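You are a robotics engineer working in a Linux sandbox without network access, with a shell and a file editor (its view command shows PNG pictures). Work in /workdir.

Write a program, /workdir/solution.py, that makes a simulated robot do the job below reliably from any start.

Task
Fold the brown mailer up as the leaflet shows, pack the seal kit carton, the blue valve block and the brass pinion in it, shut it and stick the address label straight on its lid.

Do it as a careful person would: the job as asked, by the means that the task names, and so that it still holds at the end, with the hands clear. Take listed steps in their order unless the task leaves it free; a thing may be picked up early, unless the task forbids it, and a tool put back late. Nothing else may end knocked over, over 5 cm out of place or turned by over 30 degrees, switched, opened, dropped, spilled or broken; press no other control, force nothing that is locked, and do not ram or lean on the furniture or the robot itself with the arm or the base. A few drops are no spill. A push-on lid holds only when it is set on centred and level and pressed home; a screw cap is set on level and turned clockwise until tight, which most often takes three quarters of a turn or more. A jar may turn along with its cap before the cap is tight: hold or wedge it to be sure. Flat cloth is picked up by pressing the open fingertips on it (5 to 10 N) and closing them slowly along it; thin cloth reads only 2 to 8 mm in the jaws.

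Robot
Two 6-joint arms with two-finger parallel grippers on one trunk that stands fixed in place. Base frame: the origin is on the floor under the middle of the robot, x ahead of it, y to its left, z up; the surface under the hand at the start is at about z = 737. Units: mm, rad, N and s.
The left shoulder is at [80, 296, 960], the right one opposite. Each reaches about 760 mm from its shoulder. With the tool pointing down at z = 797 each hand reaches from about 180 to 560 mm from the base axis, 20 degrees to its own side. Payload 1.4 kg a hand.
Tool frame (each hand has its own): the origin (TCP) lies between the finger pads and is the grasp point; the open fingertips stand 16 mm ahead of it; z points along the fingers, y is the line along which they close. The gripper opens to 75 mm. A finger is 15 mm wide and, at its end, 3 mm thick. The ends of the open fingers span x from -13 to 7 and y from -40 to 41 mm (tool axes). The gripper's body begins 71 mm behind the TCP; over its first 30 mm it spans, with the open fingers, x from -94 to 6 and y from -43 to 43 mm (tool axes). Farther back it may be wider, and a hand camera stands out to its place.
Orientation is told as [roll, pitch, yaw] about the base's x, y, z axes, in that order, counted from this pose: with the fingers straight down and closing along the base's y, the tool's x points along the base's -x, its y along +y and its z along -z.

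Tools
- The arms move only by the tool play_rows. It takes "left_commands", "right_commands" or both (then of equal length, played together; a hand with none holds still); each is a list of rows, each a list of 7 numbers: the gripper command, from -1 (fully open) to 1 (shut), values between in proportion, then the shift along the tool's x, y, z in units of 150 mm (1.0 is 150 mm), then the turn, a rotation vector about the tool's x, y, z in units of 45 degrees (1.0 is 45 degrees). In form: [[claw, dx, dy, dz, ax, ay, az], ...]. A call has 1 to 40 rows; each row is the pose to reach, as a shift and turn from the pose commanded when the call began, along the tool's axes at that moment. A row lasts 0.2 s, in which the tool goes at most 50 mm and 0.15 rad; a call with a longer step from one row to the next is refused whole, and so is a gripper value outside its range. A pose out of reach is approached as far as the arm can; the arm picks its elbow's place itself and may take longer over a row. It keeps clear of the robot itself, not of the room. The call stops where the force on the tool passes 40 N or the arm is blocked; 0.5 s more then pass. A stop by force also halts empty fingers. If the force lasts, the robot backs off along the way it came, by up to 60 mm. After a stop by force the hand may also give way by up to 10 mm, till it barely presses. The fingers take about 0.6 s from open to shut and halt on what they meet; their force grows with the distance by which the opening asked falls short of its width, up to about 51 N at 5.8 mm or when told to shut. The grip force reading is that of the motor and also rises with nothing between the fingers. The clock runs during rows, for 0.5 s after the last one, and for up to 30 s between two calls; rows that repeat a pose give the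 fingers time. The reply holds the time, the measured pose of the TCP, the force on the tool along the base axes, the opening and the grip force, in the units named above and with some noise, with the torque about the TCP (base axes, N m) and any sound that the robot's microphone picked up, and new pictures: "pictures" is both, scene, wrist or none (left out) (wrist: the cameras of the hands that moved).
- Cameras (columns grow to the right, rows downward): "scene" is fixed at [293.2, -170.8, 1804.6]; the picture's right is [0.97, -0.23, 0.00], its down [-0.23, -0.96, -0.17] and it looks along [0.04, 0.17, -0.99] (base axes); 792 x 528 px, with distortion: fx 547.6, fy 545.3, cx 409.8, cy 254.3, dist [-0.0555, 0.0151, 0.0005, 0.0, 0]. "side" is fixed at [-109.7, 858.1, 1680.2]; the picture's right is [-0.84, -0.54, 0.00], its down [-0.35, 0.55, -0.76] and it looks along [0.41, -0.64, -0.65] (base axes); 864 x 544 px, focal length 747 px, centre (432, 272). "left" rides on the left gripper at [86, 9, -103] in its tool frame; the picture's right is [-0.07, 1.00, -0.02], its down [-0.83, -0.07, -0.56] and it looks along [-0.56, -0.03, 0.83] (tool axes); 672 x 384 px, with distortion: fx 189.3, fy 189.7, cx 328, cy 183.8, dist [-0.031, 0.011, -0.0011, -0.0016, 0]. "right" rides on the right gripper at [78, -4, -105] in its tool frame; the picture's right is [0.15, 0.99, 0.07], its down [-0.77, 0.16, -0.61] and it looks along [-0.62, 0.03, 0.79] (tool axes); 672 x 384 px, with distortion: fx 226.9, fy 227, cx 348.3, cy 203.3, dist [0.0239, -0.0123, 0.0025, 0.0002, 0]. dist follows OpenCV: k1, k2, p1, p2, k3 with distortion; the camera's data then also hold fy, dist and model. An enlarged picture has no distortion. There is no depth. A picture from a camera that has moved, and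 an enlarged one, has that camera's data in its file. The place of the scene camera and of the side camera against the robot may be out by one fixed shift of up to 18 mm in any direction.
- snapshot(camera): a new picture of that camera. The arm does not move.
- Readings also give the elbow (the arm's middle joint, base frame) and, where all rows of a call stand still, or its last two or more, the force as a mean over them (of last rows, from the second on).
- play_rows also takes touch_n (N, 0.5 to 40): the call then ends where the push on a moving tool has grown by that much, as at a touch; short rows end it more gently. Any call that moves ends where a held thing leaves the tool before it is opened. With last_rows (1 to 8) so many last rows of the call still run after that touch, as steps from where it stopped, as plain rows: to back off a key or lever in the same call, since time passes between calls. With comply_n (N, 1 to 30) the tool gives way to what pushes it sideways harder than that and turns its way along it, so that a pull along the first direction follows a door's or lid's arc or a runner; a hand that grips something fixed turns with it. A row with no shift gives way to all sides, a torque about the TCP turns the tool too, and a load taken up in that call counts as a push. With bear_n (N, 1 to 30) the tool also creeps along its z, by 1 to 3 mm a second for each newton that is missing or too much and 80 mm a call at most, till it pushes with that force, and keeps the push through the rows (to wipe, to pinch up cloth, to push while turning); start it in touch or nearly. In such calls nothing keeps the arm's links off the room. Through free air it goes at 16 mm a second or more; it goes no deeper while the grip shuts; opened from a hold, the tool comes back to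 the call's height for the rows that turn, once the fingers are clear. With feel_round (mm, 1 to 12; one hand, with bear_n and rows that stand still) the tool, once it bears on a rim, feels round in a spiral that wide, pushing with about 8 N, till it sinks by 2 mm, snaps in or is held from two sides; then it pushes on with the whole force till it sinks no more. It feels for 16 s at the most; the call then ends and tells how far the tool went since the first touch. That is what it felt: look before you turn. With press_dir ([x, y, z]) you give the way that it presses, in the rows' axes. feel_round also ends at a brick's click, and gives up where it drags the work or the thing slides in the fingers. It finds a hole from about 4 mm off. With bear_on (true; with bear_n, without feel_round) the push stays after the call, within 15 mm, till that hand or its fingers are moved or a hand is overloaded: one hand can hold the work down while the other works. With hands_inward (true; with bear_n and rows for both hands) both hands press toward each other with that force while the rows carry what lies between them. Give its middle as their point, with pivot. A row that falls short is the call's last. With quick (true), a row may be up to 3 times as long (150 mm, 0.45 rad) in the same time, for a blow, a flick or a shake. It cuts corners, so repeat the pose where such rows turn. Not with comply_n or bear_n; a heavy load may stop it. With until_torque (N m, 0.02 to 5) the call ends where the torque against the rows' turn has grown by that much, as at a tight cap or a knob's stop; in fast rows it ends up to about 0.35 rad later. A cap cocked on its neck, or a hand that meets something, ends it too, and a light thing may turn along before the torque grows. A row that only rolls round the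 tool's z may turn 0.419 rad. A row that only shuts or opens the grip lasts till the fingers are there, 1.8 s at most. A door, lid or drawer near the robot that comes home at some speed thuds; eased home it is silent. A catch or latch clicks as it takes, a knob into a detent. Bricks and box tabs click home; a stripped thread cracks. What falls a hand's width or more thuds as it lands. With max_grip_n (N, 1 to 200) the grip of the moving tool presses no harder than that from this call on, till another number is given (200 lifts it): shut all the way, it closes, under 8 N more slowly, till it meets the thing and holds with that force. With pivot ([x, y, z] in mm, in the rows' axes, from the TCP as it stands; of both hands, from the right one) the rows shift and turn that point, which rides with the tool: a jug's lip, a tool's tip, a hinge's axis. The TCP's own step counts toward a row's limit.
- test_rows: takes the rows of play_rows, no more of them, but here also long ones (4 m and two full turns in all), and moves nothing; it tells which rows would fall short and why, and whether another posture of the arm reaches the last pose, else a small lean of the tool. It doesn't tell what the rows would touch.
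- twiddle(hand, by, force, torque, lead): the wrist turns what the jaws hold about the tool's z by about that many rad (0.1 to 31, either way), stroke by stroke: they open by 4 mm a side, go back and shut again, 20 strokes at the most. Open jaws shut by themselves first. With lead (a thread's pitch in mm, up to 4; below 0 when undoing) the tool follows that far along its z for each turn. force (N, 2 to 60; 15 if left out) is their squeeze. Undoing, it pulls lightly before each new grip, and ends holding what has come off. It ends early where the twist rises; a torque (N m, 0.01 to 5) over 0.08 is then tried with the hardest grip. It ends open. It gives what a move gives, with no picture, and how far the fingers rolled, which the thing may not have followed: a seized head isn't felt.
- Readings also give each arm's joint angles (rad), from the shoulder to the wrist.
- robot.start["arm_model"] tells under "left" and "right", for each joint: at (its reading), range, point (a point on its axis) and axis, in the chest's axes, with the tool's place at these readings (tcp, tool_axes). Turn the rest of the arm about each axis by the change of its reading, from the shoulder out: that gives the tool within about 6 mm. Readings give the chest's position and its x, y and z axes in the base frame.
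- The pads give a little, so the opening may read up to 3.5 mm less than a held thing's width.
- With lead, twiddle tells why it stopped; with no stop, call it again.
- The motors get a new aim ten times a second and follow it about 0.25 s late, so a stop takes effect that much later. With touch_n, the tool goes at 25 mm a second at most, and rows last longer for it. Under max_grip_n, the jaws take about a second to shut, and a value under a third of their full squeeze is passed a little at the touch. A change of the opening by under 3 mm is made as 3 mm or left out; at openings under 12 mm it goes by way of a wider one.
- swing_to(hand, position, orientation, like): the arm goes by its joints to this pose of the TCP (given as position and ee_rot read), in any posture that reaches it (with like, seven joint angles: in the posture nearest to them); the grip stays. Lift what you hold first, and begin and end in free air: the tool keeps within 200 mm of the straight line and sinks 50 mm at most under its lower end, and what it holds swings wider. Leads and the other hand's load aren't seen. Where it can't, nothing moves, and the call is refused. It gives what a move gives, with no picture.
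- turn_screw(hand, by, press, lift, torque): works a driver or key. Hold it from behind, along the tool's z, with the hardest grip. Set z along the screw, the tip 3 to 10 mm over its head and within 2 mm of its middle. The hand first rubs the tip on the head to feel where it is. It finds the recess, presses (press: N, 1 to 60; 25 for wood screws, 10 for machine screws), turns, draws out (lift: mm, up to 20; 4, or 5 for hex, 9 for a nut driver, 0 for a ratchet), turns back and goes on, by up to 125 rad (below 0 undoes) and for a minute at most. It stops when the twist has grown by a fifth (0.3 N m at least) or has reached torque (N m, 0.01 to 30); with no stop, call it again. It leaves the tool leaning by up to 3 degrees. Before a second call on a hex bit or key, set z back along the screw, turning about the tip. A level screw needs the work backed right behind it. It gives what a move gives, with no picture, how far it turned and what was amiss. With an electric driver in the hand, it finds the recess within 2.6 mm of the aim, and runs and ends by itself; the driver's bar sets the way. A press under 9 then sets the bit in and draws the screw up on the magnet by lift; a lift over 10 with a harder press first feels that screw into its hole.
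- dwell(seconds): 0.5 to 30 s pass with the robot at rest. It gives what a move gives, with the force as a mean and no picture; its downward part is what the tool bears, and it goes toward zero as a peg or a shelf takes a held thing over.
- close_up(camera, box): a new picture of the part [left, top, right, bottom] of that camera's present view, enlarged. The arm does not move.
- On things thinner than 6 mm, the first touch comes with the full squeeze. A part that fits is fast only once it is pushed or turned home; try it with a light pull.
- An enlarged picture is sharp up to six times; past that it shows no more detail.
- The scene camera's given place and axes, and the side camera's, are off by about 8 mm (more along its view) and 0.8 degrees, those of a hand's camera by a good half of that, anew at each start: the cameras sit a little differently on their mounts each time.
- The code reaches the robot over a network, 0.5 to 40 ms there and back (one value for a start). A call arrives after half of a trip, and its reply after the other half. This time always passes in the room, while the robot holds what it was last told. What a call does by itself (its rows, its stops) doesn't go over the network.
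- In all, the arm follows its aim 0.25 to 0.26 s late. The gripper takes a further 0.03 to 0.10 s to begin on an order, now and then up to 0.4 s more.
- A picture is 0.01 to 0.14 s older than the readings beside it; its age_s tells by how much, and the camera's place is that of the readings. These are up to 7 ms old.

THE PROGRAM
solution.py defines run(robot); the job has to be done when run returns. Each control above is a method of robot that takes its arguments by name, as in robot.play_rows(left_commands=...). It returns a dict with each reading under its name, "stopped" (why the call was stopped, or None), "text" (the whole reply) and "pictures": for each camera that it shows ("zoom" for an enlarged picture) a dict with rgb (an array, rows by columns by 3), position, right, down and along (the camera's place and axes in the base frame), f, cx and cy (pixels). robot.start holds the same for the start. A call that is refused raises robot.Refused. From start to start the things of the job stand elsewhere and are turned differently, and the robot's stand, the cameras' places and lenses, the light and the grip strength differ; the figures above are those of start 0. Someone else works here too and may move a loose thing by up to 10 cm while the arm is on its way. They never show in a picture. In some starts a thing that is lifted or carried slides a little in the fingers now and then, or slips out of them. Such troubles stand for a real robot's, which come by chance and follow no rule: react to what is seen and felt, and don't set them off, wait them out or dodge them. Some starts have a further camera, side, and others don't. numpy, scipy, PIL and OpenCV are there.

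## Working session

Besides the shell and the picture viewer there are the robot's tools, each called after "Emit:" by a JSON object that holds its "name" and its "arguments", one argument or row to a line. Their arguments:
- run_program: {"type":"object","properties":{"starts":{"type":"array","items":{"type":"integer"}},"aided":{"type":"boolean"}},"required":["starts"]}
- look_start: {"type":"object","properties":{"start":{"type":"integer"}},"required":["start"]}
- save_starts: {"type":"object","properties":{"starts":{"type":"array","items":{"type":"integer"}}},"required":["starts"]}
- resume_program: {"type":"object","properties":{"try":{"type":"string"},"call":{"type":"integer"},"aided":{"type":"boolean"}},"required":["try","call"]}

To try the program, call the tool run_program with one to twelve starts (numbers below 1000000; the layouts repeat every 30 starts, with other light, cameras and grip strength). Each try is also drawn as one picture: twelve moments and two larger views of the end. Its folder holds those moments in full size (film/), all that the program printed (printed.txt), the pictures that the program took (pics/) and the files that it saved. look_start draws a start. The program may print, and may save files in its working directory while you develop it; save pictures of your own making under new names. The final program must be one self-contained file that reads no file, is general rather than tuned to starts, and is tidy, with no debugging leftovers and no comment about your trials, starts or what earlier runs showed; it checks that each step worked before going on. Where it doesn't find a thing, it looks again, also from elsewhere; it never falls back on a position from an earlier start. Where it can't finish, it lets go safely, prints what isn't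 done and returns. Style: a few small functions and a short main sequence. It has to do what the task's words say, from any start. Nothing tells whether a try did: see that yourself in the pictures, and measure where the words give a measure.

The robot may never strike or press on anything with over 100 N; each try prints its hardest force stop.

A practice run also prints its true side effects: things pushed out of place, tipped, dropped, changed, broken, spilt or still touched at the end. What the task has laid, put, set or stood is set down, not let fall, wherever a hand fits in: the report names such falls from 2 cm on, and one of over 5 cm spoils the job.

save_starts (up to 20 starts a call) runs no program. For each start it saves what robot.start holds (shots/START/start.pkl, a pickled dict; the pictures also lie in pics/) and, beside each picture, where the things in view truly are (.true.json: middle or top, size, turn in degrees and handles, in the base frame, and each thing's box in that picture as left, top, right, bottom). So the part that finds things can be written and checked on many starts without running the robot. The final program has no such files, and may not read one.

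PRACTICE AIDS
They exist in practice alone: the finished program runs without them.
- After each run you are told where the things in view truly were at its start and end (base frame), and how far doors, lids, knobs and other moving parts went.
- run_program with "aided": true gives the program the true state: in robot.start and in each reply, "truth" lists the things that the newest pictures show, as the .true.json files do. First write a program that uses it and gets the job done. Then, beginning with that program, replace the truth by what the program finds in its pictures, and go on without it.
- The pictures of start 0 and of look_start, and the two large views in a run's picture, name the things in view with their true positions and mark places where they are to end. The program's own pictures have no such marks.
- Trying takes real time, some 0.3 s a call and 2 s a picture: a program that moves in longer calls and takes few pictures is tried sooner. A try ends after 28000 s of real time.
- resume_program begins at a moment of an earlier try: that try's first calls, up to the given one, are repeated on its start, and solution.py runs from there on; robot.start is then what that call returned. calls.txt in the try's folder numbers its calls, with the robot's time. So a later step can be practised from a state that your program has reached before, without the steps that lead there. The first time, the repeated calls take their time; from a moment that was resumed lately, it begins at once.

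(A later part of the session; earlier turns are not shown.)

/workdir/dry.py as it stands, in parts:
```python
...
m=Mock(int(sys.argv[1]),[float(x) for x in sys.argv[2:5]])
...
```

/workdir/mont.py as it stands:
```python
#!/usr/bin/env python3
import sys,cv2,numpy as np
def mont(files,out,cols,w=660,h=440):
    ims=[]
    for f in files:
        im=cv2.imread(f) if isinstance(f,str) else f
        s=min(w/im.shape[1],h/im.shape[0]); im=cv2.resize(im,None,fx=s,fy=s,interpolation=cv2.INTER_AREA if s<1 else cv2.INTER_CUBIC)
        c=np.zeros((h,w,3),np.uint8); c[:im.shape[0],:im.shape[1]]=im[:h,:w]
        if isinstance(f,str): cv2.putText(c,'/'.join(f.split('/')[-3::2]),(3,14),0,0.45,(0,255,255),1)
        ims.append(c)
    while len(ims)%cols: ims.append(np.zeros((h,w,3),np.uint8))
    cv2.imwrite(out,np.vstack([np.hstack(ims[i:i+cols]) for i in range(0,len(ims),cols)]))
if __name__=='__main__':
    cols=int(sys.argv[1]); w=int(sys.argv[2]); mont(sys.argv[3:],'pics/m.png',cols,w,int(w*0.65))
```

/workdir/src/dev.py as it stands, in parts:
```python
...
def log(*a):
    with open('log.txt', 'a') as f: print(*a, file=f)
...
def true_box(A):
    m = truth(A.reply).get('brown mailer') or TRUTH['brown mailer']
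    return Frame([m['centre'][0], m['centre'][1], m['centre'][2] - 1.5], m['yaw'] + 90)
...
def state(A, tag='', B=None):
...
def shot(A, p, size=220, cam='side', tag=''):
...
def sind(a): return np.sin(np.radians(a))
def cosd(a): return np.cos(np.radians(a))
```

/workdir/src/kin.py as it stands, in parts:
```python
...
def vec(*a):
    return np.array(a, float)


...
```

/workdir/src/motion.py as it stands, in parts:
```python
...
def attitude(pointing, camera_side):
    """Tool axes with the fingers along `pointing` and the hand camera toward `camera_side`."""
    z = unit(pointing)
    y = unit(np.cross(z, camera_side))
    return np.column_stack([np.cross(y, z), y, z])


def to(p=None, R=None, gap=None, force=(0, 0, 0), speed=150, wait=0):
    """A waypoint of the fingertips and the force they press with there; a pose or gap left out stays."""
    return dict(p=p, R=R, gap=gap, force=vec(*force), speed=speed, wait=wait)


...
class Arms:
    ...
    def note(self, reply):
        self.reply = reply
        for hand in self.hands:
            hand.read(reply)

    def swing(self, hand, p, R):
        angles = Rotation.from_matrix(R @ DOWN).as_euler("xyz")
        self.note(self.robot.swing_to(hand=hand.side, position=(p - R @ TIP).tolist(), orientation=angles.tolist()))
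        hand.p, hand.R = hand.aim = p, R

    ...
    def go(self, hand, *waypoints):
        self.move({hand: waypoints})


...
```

Emit:
{"name": "run_program", "arguments": {
  "starts": [0],
  "aided": true
}}

```text
start 0: the program ran to its end; ended at 45 s after 26 calls; force stops 0; side effects: sp box is still touched; picture: runs/015_start0/film.png
truly, at the start (base frame, mm): brown mailer middle [382.0, 15.0, 739.0], turned -96.0 degrees; seal kit carton middle [328.0, 345.0, 746.0], turned 45.0 degrees; brown mailer inside top [386.0, 15.0, 740.0], turned -96.0 degrees; blue valve block middle [481.0, 296.0, 745.0], turned -13.0 degrees; brass pinion middle [250.0, 260.0, 745.0], turned 61.0 degrees; address label middle [371.0, -345.0, 812.0], turned -84.0 degrees; label feeder middle [406.0, -342.0, 775.0], turned -84.0 degrees; brown mailer left front ear middle [297.0, 161.0, 739.0], turned to -0.0 degrees (shut 90.0, open 0.0); brown mailer left inner wall middle [408.0, 238.0, 739.0], turned to 0.0 degrees (shut 90.0, open 0.0); brown mailer left wall top middle [403.0, 199.0, 739.0], turned to 0.0 degrees (shut 90.0, open 0.0); brown mailer left outer wall middle [399.0, 160.0, 739.0], turned to 0.0 degrees (shut 90.0, open 0.0); brown mailer right inner wall middle [357.0, -207.0, 739.0], turned to 0.0 degrees (shut 90.0, open 0.0); brown mailer right wall top middle [362.0, -168.0, 739.0], turned to 0.0 degrees (shut 90.0, open 0.0); brown mailer front wall middle [280.0, 27.0, 739.0], turned to 0.0 degrees (shut 90.0, open 0.0); brown mailer left back ear middle [499.0, 138.0, 739.0], turned to 0.0 degrees (shut 90.0, open 0.0); brown mailer right outer wall middle [366.0, -129.0, 739.0], turned to -0.0 degrees (shut 90.0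, open 0.0)
truly, at the end (base frame, mm): brown mailer middle [382.0, 15.0, 739.0], turned -96.0 degrees; seal kit carton middle [328.0, 345.0, 746.0], turned 45.0 degrees; brown mailer inside top [386.0, 15.0, 740.0], turned -96.0 degrees; blue valve block middle [481.0, 296.0, 745.0], turned -13.0 degrees; brass pinion middle [250.0, 260.0, 745.0], turned 61.0 degrees; address label middle [371.0, -345.0, 812.0], turned -84.0 degrees; brown mailer right outer wall middle [366.0, -129.0, 739.0], turned to 0.0 degrees (shut 90.0, open 0.0); brown mailer right front ear middle [266.0, -108.0, 739.0], turned to 0.0 degrees (shut 90.0, open 0.0); brown mailer right wall top middle [362.0, -169.0, 739.0], turned to -0.0 degrees (shut 90.0, open 0.0); brown mailer front wall middle [280.0, 26.0, 739.0], turned to 0.0 degrees (shut 90.0, open 0.0); brown mailer left inner wall middle [407.0, 238.0, 741.0], turned to -1.7 degrees (shut 90.0, open 0.0); brown mailer right inner wall middle [357.0, -208.0, 739.0], turned to -0.0 degrees (shut 90.0, open 0.0); brown mailer right back ear middle [468.0, -130.0, 739.0], turned to 0.0 degrees (shut 90.0, open 0.0); brown mailer left wall top middle [402.0, 199.0, 739.0], turned to 4.8 degrees (shut 90.0, open 0.0); brown mailer back wall middle [485.0, 4.0, 739.0], turned to -0.0 degrees (shut 90.0, open 0.0); brown mailer left outer wall middle [398.0, 159.0, 739.0], turned to 0.0 degrees (shut 90.0, open 0.0)
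truly, parts that move: brown mailer left front ear turns from 90 (shut) to 0 (open) degrees: -0 at the start, -0 to 163.5 on the way, 82.7 at the end; brown mailer left inner wall turns from 90 (shut) to 0 (open) degrees: 0 at the start, -1.7 to 14.7 on the way, -1.7 at the end; brown mailer left wall top turns from 90 (shut) to 0 (open) degrees: 0 at the start, 0 to 24.6 on the way, 4.8 at the end; brown mailer left outer wall turns from 90 (shut) to 0 (open) degrees: 0 at the start, 0 to 9 on the way, 0 at the end; brown mailer right inner wall turns from 90 (shut) to 0 (open) degrees: 0 at the start, 0 to 0 on the way, -0 at the end; brown mailer right wall top turns from 90 (shut) to 0 (open) degrees: 0 at the start, 0 to 0 on the way, -0 at the end; brown mailer front wall turns from 90 (shut) to 0 (open) degrees: 0 at the start, 0 to 0.1 on the way, 0 at the end; brown mailer left back ear turns from 90 (shut) to 0 (open) degrees: 0 at the start, 0 to 0 on the way, 0 at the end
```

```bash
cd /workdir; ./last
```

```text
runs/015_start0
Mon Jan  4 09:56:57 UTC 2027
  edge at 66.9 z 0.2 1.0
[ear lift] 10.0 l=(304,152,787 e 1,-5,5)F-0,5,1 r=(328,-71,740 e 6,10,0)F-1,-0,19 box=382,16,739,-6,0 LFE=42 
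[rel] 11.1 l=(-92,187,78 e 2,3,2)F-0,0,-2 LFE=16 
[60] 13.7 l=(-88,139,26 e -2,-4,4)F2,1,-3 box=382,15,739,-6,0 LFE=47 
[rel] 14.6 l=(-91,181,25 e 1,-1,-0)F-4,-2,3 LFE=20 
[90] 16.5 l=(-89,109,35 e -1,-4,5)F6,3,-4 LFE=93 
[rel] 17.6 l=(-90,180,37 e 0,0,-2)F-3,-1,1 LFE=44 
[3s] 21.2  
[120] 23.1 l=(-91,83,38 e 1,-3,2)F4,2,-0 LFE=127 
[rel] 24.4 l=(-91,168,47 e 1,2,-2)F-1,-1,0 LFE=63 
[120] 26.1 l=(-90,84,39 e 0,-4,1)F3,2,-1 LFE=127 
[3s] 29.7 LFE=126 
[rel] 31.0 l=(-89,170,45 e -1,-0,-0)F-3,-1,0 LFE=72 
[150] 33.3 l=(-88,66,17 e -2,-1,-2)F-2,2,2 LFE=164 
[rel] 34.9 l=(-89,169,47 e -1,1,-2)F-2,-2,0 LFE=83 
  edge at 149.4 z 0.2 1.9
[side lift] 43.8 l=(404,218,813 e 0,4,5)F0,3,-0 LIW=15 LOW=9 LWT=24 
[rel] 45.2 l=(-1,277,109 e 1,3,1)F2,-1,-1 LIW=-2 LOW=0 LWT=5 
```

```bash
cd /workdir
cat > exp/e9.py <<'E'

def main(A):
    L,R=A.hands; robot=A.robot
    B=true_box(A)
    A.swing(R,B(28,-75,100),B.R@attitude(vec(0,.5,-1),vec(-1,-.3,0)))
    A.go(R,to(B(28,-75,20),gap=0),to(B(28,-75,3),force=-15*Z,speed=60))
    h=L; hinge=B(-66.5,65,0); out=-B.R@X; tilt=12; gap=50; push=6; length=75
    Rr=attitude(-out*sind(tilt)-Z*cosd(tilt),B.R@Y); off=Rr[:,1]*np.sign(Rr[:,1]@out)*gap/2
    A.swing(L,hinge+120*Z,Rr)
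    A.go(h,to(hinge+out*(length+10)+20*Z-off,Rr,gap),to(hinge+out*(length+10)-off,force=-4*Z,speed=60))
    z=(h.at+off-hinge)[2]
    A.go(h,to(hinge+out*length+z*Z-off,force=-out*push-2.5*Z,speed=40)); r=(h.at+off-hinge)@out; log('  edge at',round(r,1),'z',round(z,1),round((h.at+off-hinge)[2],1))
    def W(a,r,fr=0,ft=0,speed=60): 
        u=out*cosd(a)+Z*sind(a); t=Z*cosd(a)-out*sind(a)
        return to(hinge+r*u+Z*z-off,force=-fr*u+ft*t,speed=speed)
    A.go(h,*[W(a,r,push,1.5,40) for a in np.linspace(5,45,5)]); state(A,'lift',B)
    A.go(h,W(60,62,2,1.5),W(75,55,0,1.5),W(90,52,0,1.5)); state(A,'90',B)
    for hold in (0,3,6,20):
        A.go(h,W(90,52,0,1.5),W(110,52,0,1.5),W(130,52,0,1.5)); state(A,'130',B)
        if hold: A.note(robot.dwell(seconds=hold)); state(A,f'held {hold}',B)
        A.go(h,*[W(a,54,speed=120) for a in (110,90,70,45)]); state(A,'rel',B)
    A.go(h,*[W(a,52,0,2) for a in (90,110,130,150,170)]); state(A,'170',B)
    shot(A,B(0,0,30),200,tag='170')
    A.go(h,*[W(a,54,speed=120) for a in (150,130,110,90,70,45)]); state(A,'rel',B)
    A.note(robot.dwell(seconds=8)); state(A,'later',B)
E
./mk exp/e9.py; python3 dry.py 0; cat /tmp/dry/log.txt | grep EXC
cat > last <<'E'
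#!/bin/bash
# last [n runs] [cols] [width]
cd /workdir; rm -f pics/m.png; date; ds=$(ls -d runs/* | sort -V | tail -${1:-1}); for d in $ds; do echo "== $d"; cut -c1-300 $d/log.txt; done; f=$(find $ds -name 's[0-9]*.jpg' | sort -V); [ -n "$f" ] && ./mont.py ${2:-3} ${3:-520} $f; true
E
```

```text
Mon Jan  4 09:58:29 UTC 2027
dry ok: t 30 calls 23
```

Emit:
{"name": "run_program", "arguments": {
  "starts": [0,3],
  "aided": true
}}

```text
start 0: the program ran to its end; ended at 70 s after 23 calls; force stops 0; side effects: sp box is still touched; picture: runs/016_start0/film.png
truly, at the start (base frame, mm): brown mailer middle [382.0, 15.0, 739.0], turned -96.0 degrees; seal kit carton middle [328.0, 345.0, 746.0], turned 45.0 degrees; brown mailer inside top [386.0, 15.0, 740.0], turned -96.0 degrees; blue valve block middle [481.0, 296.0, 745.0], turned -13.0 degrees; brass pinion middle [250.0, 260.0, 745.0], turned 61.0 degrees; address label middle [371.0, -345.0, 812.0], turned -84.0 degrees; label feeder middle [406.0, -342.0, 775.0], turned -84.0 degrees; brown mailer left front ear middle [297.0, 161.0, 739.0], turned to -0.0 degrees (shut 90.0, open 0.0); brown mailer left inner wall middle [408.0, 238.0, 739.0], turned to 0.0 degrees (shut 90.0, open 0.0); brown mailer left wall top middle [403.0, 199.0, 739.0], turned to 0.0 degrees (shut 90.0, open 0.0); brown mailer left outer wall middle [399.0, 160.0, 739.0], turned to 0.0 degrees (shut 90.0, open 0.0); brown mailer right inner wall middle [357.0, -207.0, 739.0], turned to 0.0 degrees (shut 90.0, open 0.0); brown mailer right wall top middle [362.0, -168.0, 739.0], turned to 0.0 degrees (shut 90.0, open 0.0); brown mailer front wall middle [280.0, 27.0, 739.0], turned to 0.0 degrees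 (shut 90.0, open 0.0); brown mailer left back ear middle [499.0, 138.0, 739.0], turned to 0.0 degrees (shut 90.0, open 0.0); brown mailer right outer wall middle [366.0, -129.0, 739.0], turned to -0.0 degrees (shut 90.0, open 0.0)
truly, at the end (base frame, mm): brown mailer middle [382.0, 16.0, 739.0], turned -96.0 degrees; seal kit carton middle [328.0, 345.0, 746.0], turned 45.0 degrees; brown mailer inside top [386.0, 15.0, 740.0], turned -96.0 degrees; blue valve block middle [481.0, 296.0, 745.0], turned -13.0 degrees; brass pinion middle [250.0, 260.0, 745.0], turned 61.0 degrees; address label middle [371.0, -345.0, 812.0], turned -84.0 degrees; brown mailer right outer wall middle [366.0, -129.0, 739.0], turned to 0.0 degrees (shut 90.0, open 0.0); brown mailer front wall middle [280.0, 27.0, 739.0], turned to 0.0 degrees (shut 90.0, open 0.0); brown mailer right back ear middle [468.0, -130.0, 739.0], turned to 0.0 degrees (shut 90.0, open 0.0); brown mailer right wall top middle [362.0, -168.0, 739.0], turned to -0.0 degrees (shut 90.0, open 0.0); brown mailer left front ear middle [297.0, 161.0, 739.0], turned to -0.0 degrees (shut 90.0, open 0.0); brown mailer back wall middle [485.0, 4.0, 739.0], turned to 0.0 degrees (shut 90.0, open 0.0); brown mailer right front ear middle [266.0, -107.0, 739.0], turned to 0.0 degrees (shut 90.0, open 0.0); brown mailer right inner wall middle [357.0, -207.0, 739.0], turned to -0.0 degrees (shut 90.0, open 0.0); brown mailer left outer wall middle [399.0, 160.0, 739.0], turned to -0.0 degrees (shut 90.0, open 0.0); brown mailer left wall top middle [403.0, 199.0, 739.0], turned to 0.0 degrees (shut 90.0, open 0.0)
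truly, parts that move: brown mailer left front ear turns from 90 (shut) to 0 (open) degrees: -0 at the start, -0 to -0 on the way, -0 at the end; brown mailer left inner wall turns from 90 (shut) to 0 (open) degrees: 0 at the start, 0 to 0 on the way, 0 at the end; brown mailer left wall top turns from 90 (shut) to 0 (open) degrees: 0 at the start, 0 to 0 on the way, 0 at the end; brown mailer left outer wall turns from 90 (shut) to 0 (open) degrees: 0 at the start, 0 to 0 on the way, -0 at the end; brown mailer right inner wall turns from 90 (shut) to 0 (open) degrees: 0 at the start, 0 to 0 on the way, -0 at the end; brown mailer right wall top turns from 90 (shut) to 0 (open) degrees: 0 at the start, 0 to 0 on the way, -0 at the end; brown mailer front wall turns from 90 (shut) to 0 (open) degrees: 0 at the start, 0 to 0 on the way, 0 at the end; brown mailer left back ear turns from 90 (shut) to 0 (open) degrees: 0 at the start, 0 to 0 on the way, -0 at the end

start 3: the program ran to its end; ended at 70 s after 23 calls; force stops 0; side effects: sp box is still touched; picture: runs/016_start3/film.png
truly, at the start (base frame, mm): brown mailer middle [394.0, -4.0, 733.0], turned -103.0 degrees; seal kit carton middle [384.0, 300.0, 739.0], turned 130.0 degrees; brown mailer inside top [398.0, -4.0, 734.0], turned -103.0 degrees; blue valve block middle [489.0, 300.0, 739.0], turned -113.0 degrees; brass pinion middle [561.0, 246.0, 740.0], turned -145.0 degrees; address label middle [455.0, -440.0, 806.0], turned -91.0 degrees; brown mailer right front ear middle [265.0, -112.0, 733.0], turned to -0.0 degrees (shut 90.0, open 0.0); brown mailer front wall middle [294.0, 19.0, 733.0], turned to 0.0 degrees (shut 90.0, open 0.0); brown mailer right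 outer wall middle [362.0, -145.0, 733.0], turned to -0.0 degrees (shut 90.0, open 0.0); brown mailer right wall top middle [353.0, -184.0, 733.0], turned to 0.0 degrees (shut 90.0, open 0.0); brown mailer right inner wall middle [344.0, -222.0, 733.0], turned to 0.0 degrees (shut 90.0, open 0.0); brown mailer right back ear middle [463.0, -158.0, 733.0], turned to 0.0 degrees (shut 90.0, open 0.0); brown mailer left front ear middle [325.0, 151.0, 733.0], turned to -0.0 degrees (shut 90.0, open 0.0); brown mailer back wall middle [495.0, -27.0, 733.0], turned to -0.0 degrees (shut 90.0, open 0.0); brown mailer left outer wall middle [427.0, 138.0, 733.0], turned to 0.0 degrees (shut 90.0, open 0.0); brown mailer left wall top middle [436.0, 177.0, 733.0], turned to 0.0 degrees (shut 90.0, open 0.0)
truly, at the end (base frame, mm): brown mailer middle [401.0, -3.0, 733.0], turned -106.0 degrees; seal kit carton middle [384.0, 300.0, 739.0], turned 130.0 degrees; brown mailer inside top [405.0, -4.0, 734.0], turned -106.0 degrees; blue valve block middle [489.0, 300.0, 739.0], turned -113.0 degrees; brass pinion middle [561.0, 246.0, 740.0], turned -145.0 degrees; address label middle [455.0, -440.0, 806.0], turned -91.0 degrees; brown mailer right outer wall middle [361.0, -143.0, 733.0], turned to 0.0 degrees (shut 90.0, open 0.0); brown mailer front wall middle [302.0, 25.0, 733.0], turned to 0.0 degrees (shut 90.0, open 0.0); brown mailer left front ear middle [341.0, 155.0, 733.0], turned to 0.0 degrees (shut 90.0, open 0.0); brown mailer right wall top middle [350.0, -181.0, 733.0], turned to -0.0 degrees (shut 90.0, open 0.0); brown mailer right back ear middle [461.0, -161.0, 733.0], turned to 0.0 degrees (shut 90.0, open 0.0); brown mailer right front ear middle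 [266.0, -105.0, 733.0], turned to 0.0 degrees (shut 90.0, open 0.0); brown mailer back wall middle [500.0, -32.0, 733.0], turned to 0.0 degrees (shut 90.0, open 0.0); brown mailer left outer wall middle [441.0, 136.0, 733.0], turned to 0.0 degrees (shut 90.0, open 0.0); brown mailer right inner wall middle [339.0, -219.0, 733.0], turned to -0.0 degrees (shut 90.0, open 0.0); brown mailer left wall top middle [453.0, 174.0, 733.0], turned to -0.0 degrees (shut 90.0, open 0.0)
truly, parts that move: brown mailer right front ear turns from 90 (shut) to 0 (open) degrees: -0 at the start, -0 to -0 on the way, 0 at the end; brown mailer front wall turns from 90 (shut) to 0 (open) degrees: 0 at the start, 0 to 0 on the way, 0 at the end; brown mailer right outer wall turns from 90 (shut) to 0 (open) degrees: -0 at the start, -0 to -0 on the way, 0 at the end; brown mailer right wall top turns from 90 (shut) to 0 (open) degrees: 0 at the start, 0 to 0 on the way, -0 at the end; brown mailer right inner wall turns from 90 (shut) to 0 (open) degrees: 0 at the start, 0 to 0 on the way, -0 at the end; brown mailer right back ear turns from 90 (shut) to 0 (open) degrees: 0 at the start, 0 to 0 on the way, 0 at the end; brown mailer left front ear turns from 90 (shut) to 0 (open) degrees: -0 at the start, -0 to -0 on the way, 0 at the end; brown mailer back wall turns from 90 (shut) to 0 (open) degrees: -0 at the start, -0 to -0 on the way, 0 at the end
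```

```bash
cd /workdir; ./last 2
```

```text
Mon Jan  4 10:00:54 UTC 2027
== runs/016_start0
  edge at 45.5 z -0.5 10.5
[lift] 10.5 l=(-48,57,42 e -26,8,-5)F-3,3,-0 r=(21,-85,2 e 7,10,1)F-2,-2,18 box=382,15,739,-6,0 
[90] 12.5 l=(-34,62,61 e -8,3,-5)F-1,3,-0 
[130] 14.0 l=(-5,63,47 e -4,2,-2)F-3,2,0 
[rel] 15.3 l=(-81,64,41 e 1,1,2)F4,-2,-0 
[130] 17.4 l=(-4,64,45 e -5,1,-1)F-2,1,1 
[held 3] 21.0  
[rel] 22.3 l=(-79,64,42 e -1,1,1)F-1,1,2 box=382,16,739,-6,0 
[130] 24.4 l=(-4,63,46 e -5,2,-1)F-6,5,2 
[held 6] 30.9  
[rel] 32.3 l=(-80,64,43 e -0,1,-0)F3,-4,-1 
[130] 34.4 l=(-4,65,47 e -4,0,-3)F-3,2,1 
[held 20] 54.9  
[rel] 56.2 l=(-78,65,41 e -2,-0,2)F5,-3,-2 
[170] 59.4 l=(7,64,9 e 3,1,4)F-6,5,2 
[rel] 61.2 l=(-80,64,44 e -1,1,-1)F4,-5,-2 
[later] 69.7  
== runs/016_start3
  edge at 42.9 z 0.9 12.6
[lift] 11.0 l=(-43,56,42 e -29,9,-5)F-1,-0,-1 r=(22,-87,0 e 6,12,3)F-2,-1,16 box=401,-3,733,-16,0 
[90] 12.9 l=(-32,61,64 e -10,4,-6)F-2,0,-1 
[130] 14.5 l=(-3,63,47 e -5,2,-1)F-5,6,1 
[rel] 15.8 l=(-80,66,42 e -1,-1,2)F5,-4,-1 
[130] 17.9 l=(-3,63,48 e -6,2,-2)F-4,2,0 
[held 3] 21.5  
[rel] 22.8 l=(-80,67,42 e 0,-2,2)F4,-3,-1 
[130] 25.0 l=(-3,63,48 e -6,2,-2)F-6,4,1 
[held 6] 31.5  
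[rel] 32.8 l=(-81,66,42 e 0,-1,2)F3,-2,-0 
[130] 35.0 l=(-4,62,48 e -5,3,-2)F-3,2,0 
[held 20] 55.5  
[rel] 56.9 l=(-80,66,42 e -0,-1,2)F4,-2,-1 
[170] 59.8 l=(5,66,12 e 4,-1,3)F0,-1,1 
[rel] 61.8 l=(-80,65,44 e 0,0,1)F5,-4,-3 
[later] 70.3  
```

```bash
cd /workdir && ls -la . src exp && cat src/kin.py src/motion.py src/dev.py && cat mk last
```

```text
.:
total 84
drwxr-xr-x  9 agent agent  4096 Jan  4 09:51 .
drwxr-xr-x 22 root  root   4096 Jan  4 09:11 ..
drwxr-xr-x  2 agent agent  4096 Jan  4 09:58 __pycache__
-rw-r--r--  1 agent agent  2726 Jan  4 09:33 dry.py
drwxr-xr-x  2 agent agent  4096 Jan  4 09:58 exp
-rw-r--r--  1 agent agent  2190 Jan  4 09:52 geo.py
-rw-r--r--  1 agent agent   897 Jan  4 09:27 kin0.py
-rwxr-xr-x  1 agent agent   284 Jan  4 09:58 last
-rwxr-xr-x  1 agent agent   125 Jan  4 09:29 mk
-rwxr-xr-x  1 agent agent   786 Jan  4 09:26 mont.py
drwxr-xr-x  2 agent agent  4096 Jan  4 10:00 pics
drwxr-xr-x 17 agent agent  4096 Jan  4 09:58 runs
drwxr-xr-x 42 agent agent  4096 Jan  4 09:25 shots
-rw-r--r--  1 agent agent 11141 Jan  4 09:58 solution.py
drwxr-xr-x  2 agent agent  4096 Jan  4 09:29 src
drwxr-xr-x  3 agent agent  4096 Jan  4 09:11 start0
-rw-r--r--  1 agent agent  1029 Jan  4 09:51 t.py
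-rw-r--r--  1 agent agent  1070 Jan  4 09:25 tab.py

exp:
total 44
drwxr-xr-x 2 agent agent 4096 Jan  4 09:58 .
drwxr-xr-x 9 agent agent 4096 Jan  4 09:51 ..
-rw-r--r-- 1 agent agent 1462 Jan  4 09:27 e1.py
-rw-r--r-- 1 agent agent 2150 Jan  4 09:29 e2.py
-rw-r--r-- 1 agent agent 3137 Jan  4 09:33 e3.py
-rw-r--r-- 1 agent agent 1161 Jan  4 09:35 e4.py
-rw-r--r-- 1 agent agent 2501 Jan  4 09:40 e5.py
-rw-r--r-- 1 agent agent 2180 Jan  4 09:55 e6.py
-rw-r--r-- 1 agent agent 1167 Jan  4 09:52 e7.py
-rw-r--r-- 1 agent agent 1804 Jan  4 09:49 e8.py
-rw-r--r-- 1 agent agent 1533 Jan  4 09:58 e9.py

src:
total 24
drwxr-xr-x 2 agent agent 4096 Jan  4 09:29 .
drwxr-xr-x 9 agent agent 4096 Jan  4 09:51 ..
-rw-r--r-- 1 agent agent 2638 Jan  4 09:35 dev.py
-rw-r--r-- 1 agent agent 2117 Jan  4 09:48 kin.py
-rw-r--r-- 1 agent agent 4853 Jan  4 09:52 motion.py
import numpy as np
import cv2
from scipy.spatial.transform import Rotation
from scipy import ndimage, optimize

SIDES = ("left", "right")
SIGN = {"left": 1, "right": -1}
X, Y, Z = np.eye(3)
DOWN = np.diag([-1.0, 1.0, -1.0])
JOINT_RANGE = np.array([[-2.583, 3.019], [-1.536, 2.059], [0.035, 3.054], [-1.536, 1.536], [0.035, 3.107], [-2.059, 2.059]])


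def vec(*a):
    return np.array(a, float)


def unit(v):
    return np.asarray(v, float) / np.linalg.norm(v)


def rot(axis, degrees):
    return Rotation.from_rotvec(unit(axis) * np.radians(degrees)).as_matrix()


def joints(side, p, R):
    """Joint angles that put the TCP at this pose, or None if the arm is too short."""
    s = SIGN[side]
    w = p - 166.3 * R[:, 2] - 44 * R[:, 0] - vec(60, 300 * s, 960)
    pan = np.arctan2(w[1], w[0])
    out, across = vec(np.cos(pan), np.sin(pan), 0), vec(-np.sin(pan), np.cos(pan), 0)
    pitch = np.arctan2(-R[2, 2], R[:, 2] @ out)
    swing = np.arcsin(np.clip(R[:, 2] @ across, -1, 1))
    r, h = w @ out - 20 - 74 * np.cos(pitch), w[2] + 74 * np.sin(pitch)
    upper, fore, d = 264.0, np.hypot(245, 60), np.hypot(r, h)
    if d >= upper + fore:
        return None
    shoulder = np.arctan2(r, h) - np.arccos((upper ** 2 + d ** 2 - fore ** 2) / (2 * upper * d))
    elbow = np.pi - np.arccos((upper ** 2 + fore ** 2 - d ** 2) / (2 * upper * fore)) + np.arctan2(60, 245)
    under = -np.sin(pitch) * out - np.cos(pitch) * Z
    roll = np.arctan2(-under @ R[:, 1], under @ R[:, 0])
    return vec(-s * pan, shoulder, elbow, pitch - shoulder - elbow + np.pi / 2, np.pi / 2 + s * swing, -s * roll)


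def chain(side, q):
    """A point on each joint's axis, and the axes."""
    s = SIGN[side]
    base, pan = vec(60, 300 * s, 960), rot(Z, -s * np.degrees(q[0]))
    upper, fore, wrist = (pan @ rot(Y, a) for a in np.degrees(np.cumsum(q[1:4])) - vec(0, 90, 90))
    points = np.cumsum([base, pan @ vec(20, 0, 0), upper @ vec(0, 0, 264), fore @ vec(245, 0, 60), wrist @ vec(74, 0, 0), 0 * X], axis=0)
    return points, np.array([Z, pan @ Y, pan @ Y, pan @ Y, wrist @ Z, wrist @ rot(Z, s * (np.degrees(q[4]) - 90)) @ X])


TIP = vec(-2, 0, 16)
STIFFNESS = vec(80, 80, 80, 10, 10, 10) * 1000


class Failed(Exception):
    """A step could not be done."""


def attitude(pointing, camera_side):
    """Tool axes with the fingers along `pointing` and the hand camera toward `camera_side`."""
    z = unit(pointing)
    y = unit(np.cross(z, camera_side))
    return np.column_stack([np.cross(y, z), y, z])


def to(p=None, R=None, gap=None, force=(0, 0, 0), speed=150, wait=0):
    """A waypoint of the fingertips and the force they press with there; a pose or gap left out stays."""
    return dict(p=p, R=R, gap=gap, force=vec(*force), speed=speed, wait=wait)


class Hand:
    def __init__(self, side, reading):
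        self.side, self.sign, self.gap, self.push = side, SIGN[side], 75.0, vec(0, 0, 0)
        self.read(reading)
        self.p, self.R = self.aim = self.at, self.axes

    def read(self, reading):
        self.axes = Rotation.from_euler("xyz", reading[self.side + "_ee_rot"]).as_matrix() @ DOWN
        self.at = vec(*reading[self.side + "_position"]) + self.axes @ TIP
        self.width = reading[self.side + "_grip_width"]
        self.force = vec(*reading[self.side + "_ft_force"])

    def loaded(self, p, R, force):
        """The pose to aim at, so that the soft joints press with `force` at (p, R)."""
        q = joints(self.side, p - R @ TIP, R)
        if q is None or not force.any():
            return p, R
        points, axes = chain(self.side, q)
        bends = np.cross(axes, p - points) @ force / STIFFNESS
        for point, bend in zip(points[::-1], (axes * bends[:, None])[::-1]):
            turn = Rotation.from_rotvec(bend).as_matrix()
            p, R = point + turn @ (p - point), turn @ R
        return p, R

    def steps(self, waypoints):
        """One (place, axes, gap, force) for each row along the waypoints."""
        p, R, gap, force, out = self.p, self.R, self.gap, self.push, []
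        for w in waypoints:
            p1, R1 = (p if w["p"] is None else w["p"]), (R if w["R"] is None else w["R"])
            gap = gap if w["gap"] is None else w["gap"]
            turn = Rotation.from_matrix(R.T @ R1).as_rotvec()
            strain = np.linalg.norm((w["force"] - force) * [1, 1, 0.4])
            count = max((np.linalg.norm(p1 - p) + 3 * strain) / (0.2 * w["speed"]), np.linalg.norm(turn) / 0.13 + strain / 3, 1)
            for k in np.linspace(0, 1, int(np.ceil(count)) + 1)[1:]:
                out.append((p + (p1 - p) * k, R @ Rotation.from_rotvec(turn * k).as_matrix(), gap, force + (w["force"] - force) * k))
            out += out[-1:] * w["wait"]
            p, R, force = p1, R1, w["force"]
        return out

    def row(self, p, R, gap, force):
        (p0, R0), (p, R) = self.aim, self.loaded(p, R, force)
        shift = R0.T @ (p - R @ TIP - p0 + R0 @ TIP) / 150
        turn = Rotation.from_matrix(R0.T @ R).as_rotvec() / (np.pi / 4)
        return [float(v) for v in (1 - gap / 37.5, *shift, *turn)]


class Arms:
    def __init__(self, robot):
        self.robot, self.reply = robot, robot.start
        self.left, self.right = self.hands = [Hand(side, robot.start) for side in SIDES]

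    def note(self, reply):
        self.reply = reply
        for hand in self.hands:
            hand.read(reply)

    def swing(self, hand, p, R):
        angles = Rotation.from_matrix(R @ DOWN).as_euler("xyz")
        self.note(self.robot.swing_to(hand=hand.side, position=(p - R @ TIP).tolist(), orientation=angles.tolist()))
        hand.p, hand.R = hand.aim = p, R

    def move(self, paths):
        """Plays {hand: waypoints} together."""
        steps = {hand: hand.steps(path) for hand, path in paths.items()}
        count = max(map(len, steps.values()))
        steps = {hand: s + s[-1:] * (count - len(s)) for hand, s in steps.items()}
        for first in range(0, count, 40):
            part = {hand: s[first:first + 40] for hand, s in steps.items()}
            self.note(self.robot.play_rows(**{h.side + "_commands": [h.row(*step) for step in s] for h, s in part.items()}))
            for hand, s in part.items():
                hand.p, hand.R, hand.gap, hand.push = s[-1]
                hand.aim = hand.loaded(hand.p, hand.R, hand.push)
            short = [line for line in self.reply["text"].splitlines() if "out of reach" in line]
            if self.reply["stopped"] or short:
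                raise Failed(self.reply["stopped"] or short[0])

    def go(self, hand, *waypoints):
        self.move({hand: waypoints})


class Frame:
    """A level frame: an origin and a heading in degrees."""

    def __init__(self, origin, heading):
        self.origin, self.heading, self.R = vec(*origin), heading, rot(Z, heading)

    def __call__(self, *p):
        return self.origin + np.squeeze(np.array(p, float)) @ self.R.T

    def local(self, p):
        return (p - self.origin) @ self.R


import time, json
np.set_printoptions(precision=1, suppress=True, linewidth=200)
T0 = time.time()
TRUTH = {}
NPIC = [0]
def log(*a):
    with open('log.txt', 'a') as f: print(*a, file=f)
def short(n): return ''.join(w[0] for w in n.replace('brown mailer ', '').split()).upper()
def truth(reply):
    now = {t['name']: t for t in reply.get('truth', [])}
    TRUTH.update(now)
    return now
def true_box(A):
    m = truth(A.reply).get('brown mailer') or TRUTH['brown mailer']
    return Frame([m['centre'][0], m['centre'][1], m['centre'][2] - 1.5], m['yaw'] + 90)
LAST = {}
def state(A, tag='', B=None):
    now = truth(A.reply)
    m = now.get('brown mailer', {})
    loc = (lambda p: B.local(p)) if B else (lambda p: p)
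    snd = [l for l in A.reply['text'].split('\n') if not l.startswith(('left', 'right', 'chest', 't:')) or 'short' in l]
    f = lambda v: ','.join(f'{x:.0f}' for x in v)
    items = {h.side[0]: f"({f(loc(h.at))} e {f(loc(h.p)-loc(h.at))})" for h in A.hands}
    for h in A.hands:
        if np.abs(h.at - LAST.get(h.side, 0)).max() < 1.5 and np.abs(h.p - LAST.get(h.side + 'p', 0)).max() < .1: del items[h.side[0]]
        else: LAST[h.side] = h.at; LAST[h.side + 'p'] = h.p; items[h.side[0]] += f"F{f(h.force)}"
    if m: items['box'] = f"{f(m['centre'])},{m['yaw']+90:.0f},{m['tilt']}"
    items.update({short(n): f"{round(t['now'])}" for n, t in sorted(now.items()) if 'now' in t})
    log(f"[{tag}] {A.reply.get('t')}", ' '.join(f'{k}={v}' for k, v in items.items() if LAST.get(k, '0') != v), snd or '')
    LAST.update(items)
def proj(c, P):
    d = np.atleast_2d(P) - c['position']; z = d @ c['along']
    return np.c_[c['cx'] + c['f'] * (d @ c['right']) / z, c['cy'] + c['f'] * (d @ c['down']) / z]
CAMS = {}
def shot(A, p, size=220, cam='side', tag=''):
    if cam not in CAMS: CAMS[cam] = A.robot.snapshot(camera=cam)['pictures'][cam]
    c = CAMS[cam]; u = proj(c, p)[0]; r = size * c['f'] / ((p - c['position']) @ c['along']); H, W = c['rgb'].shape[:2]
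    box = [int(max(0, u[0] - r)), int(max(0, u[1] - r * .63)), int(min(W, u[0] + r)), int(min(H, u[1] + r * .63))]
    rep = A.robot.close_up(camera=cam, box=box)
    im = np.ascontiguousarray(rep['pictures']['zoom']['rgb'][:, :, ::-1]); NPIC[0] += 1
    cv2.putText(im, tag, (5, 50), 0, 0.9, (0, 0, 255), 2)
    cv2.imwrite(f's{NPIC[0]:02d}.jpg', im)

def run(robot):
    import traceback
    A = Arms(robot)
    try: main(A)
    except Exception as e:
        log('EXC', e, [f'{f.name}:{f.lineno}' for f in traceback.extract_tb(e.__traceback__)]); state(A, 'exc')
def sind(a): return np.sin(np.radians(a))
def cosd(a): return np.cos(np.radians(a))
#!/bin/bash
cd /workdir; cat src/kin.py src/motion.py src/dev.py "$@" > solution.py; python3 -m py_compile solution.py; date
#!/bin/bash
# last [n runs] [cols] [width]
cd /workdir; rm -f pics/m.png; date; ds=$(ls -d runs/* | sort -V | tail -${1:-1}); for d in $ds; do echo "== $d"; cut -c1-300 $d/log.txt; done; f=$(find $ds -name 's[0-9]*.jpg' | sort -V); [ -n "$f" ] && ./mont.py ${2:-3} ${3:-520} $f; true
```

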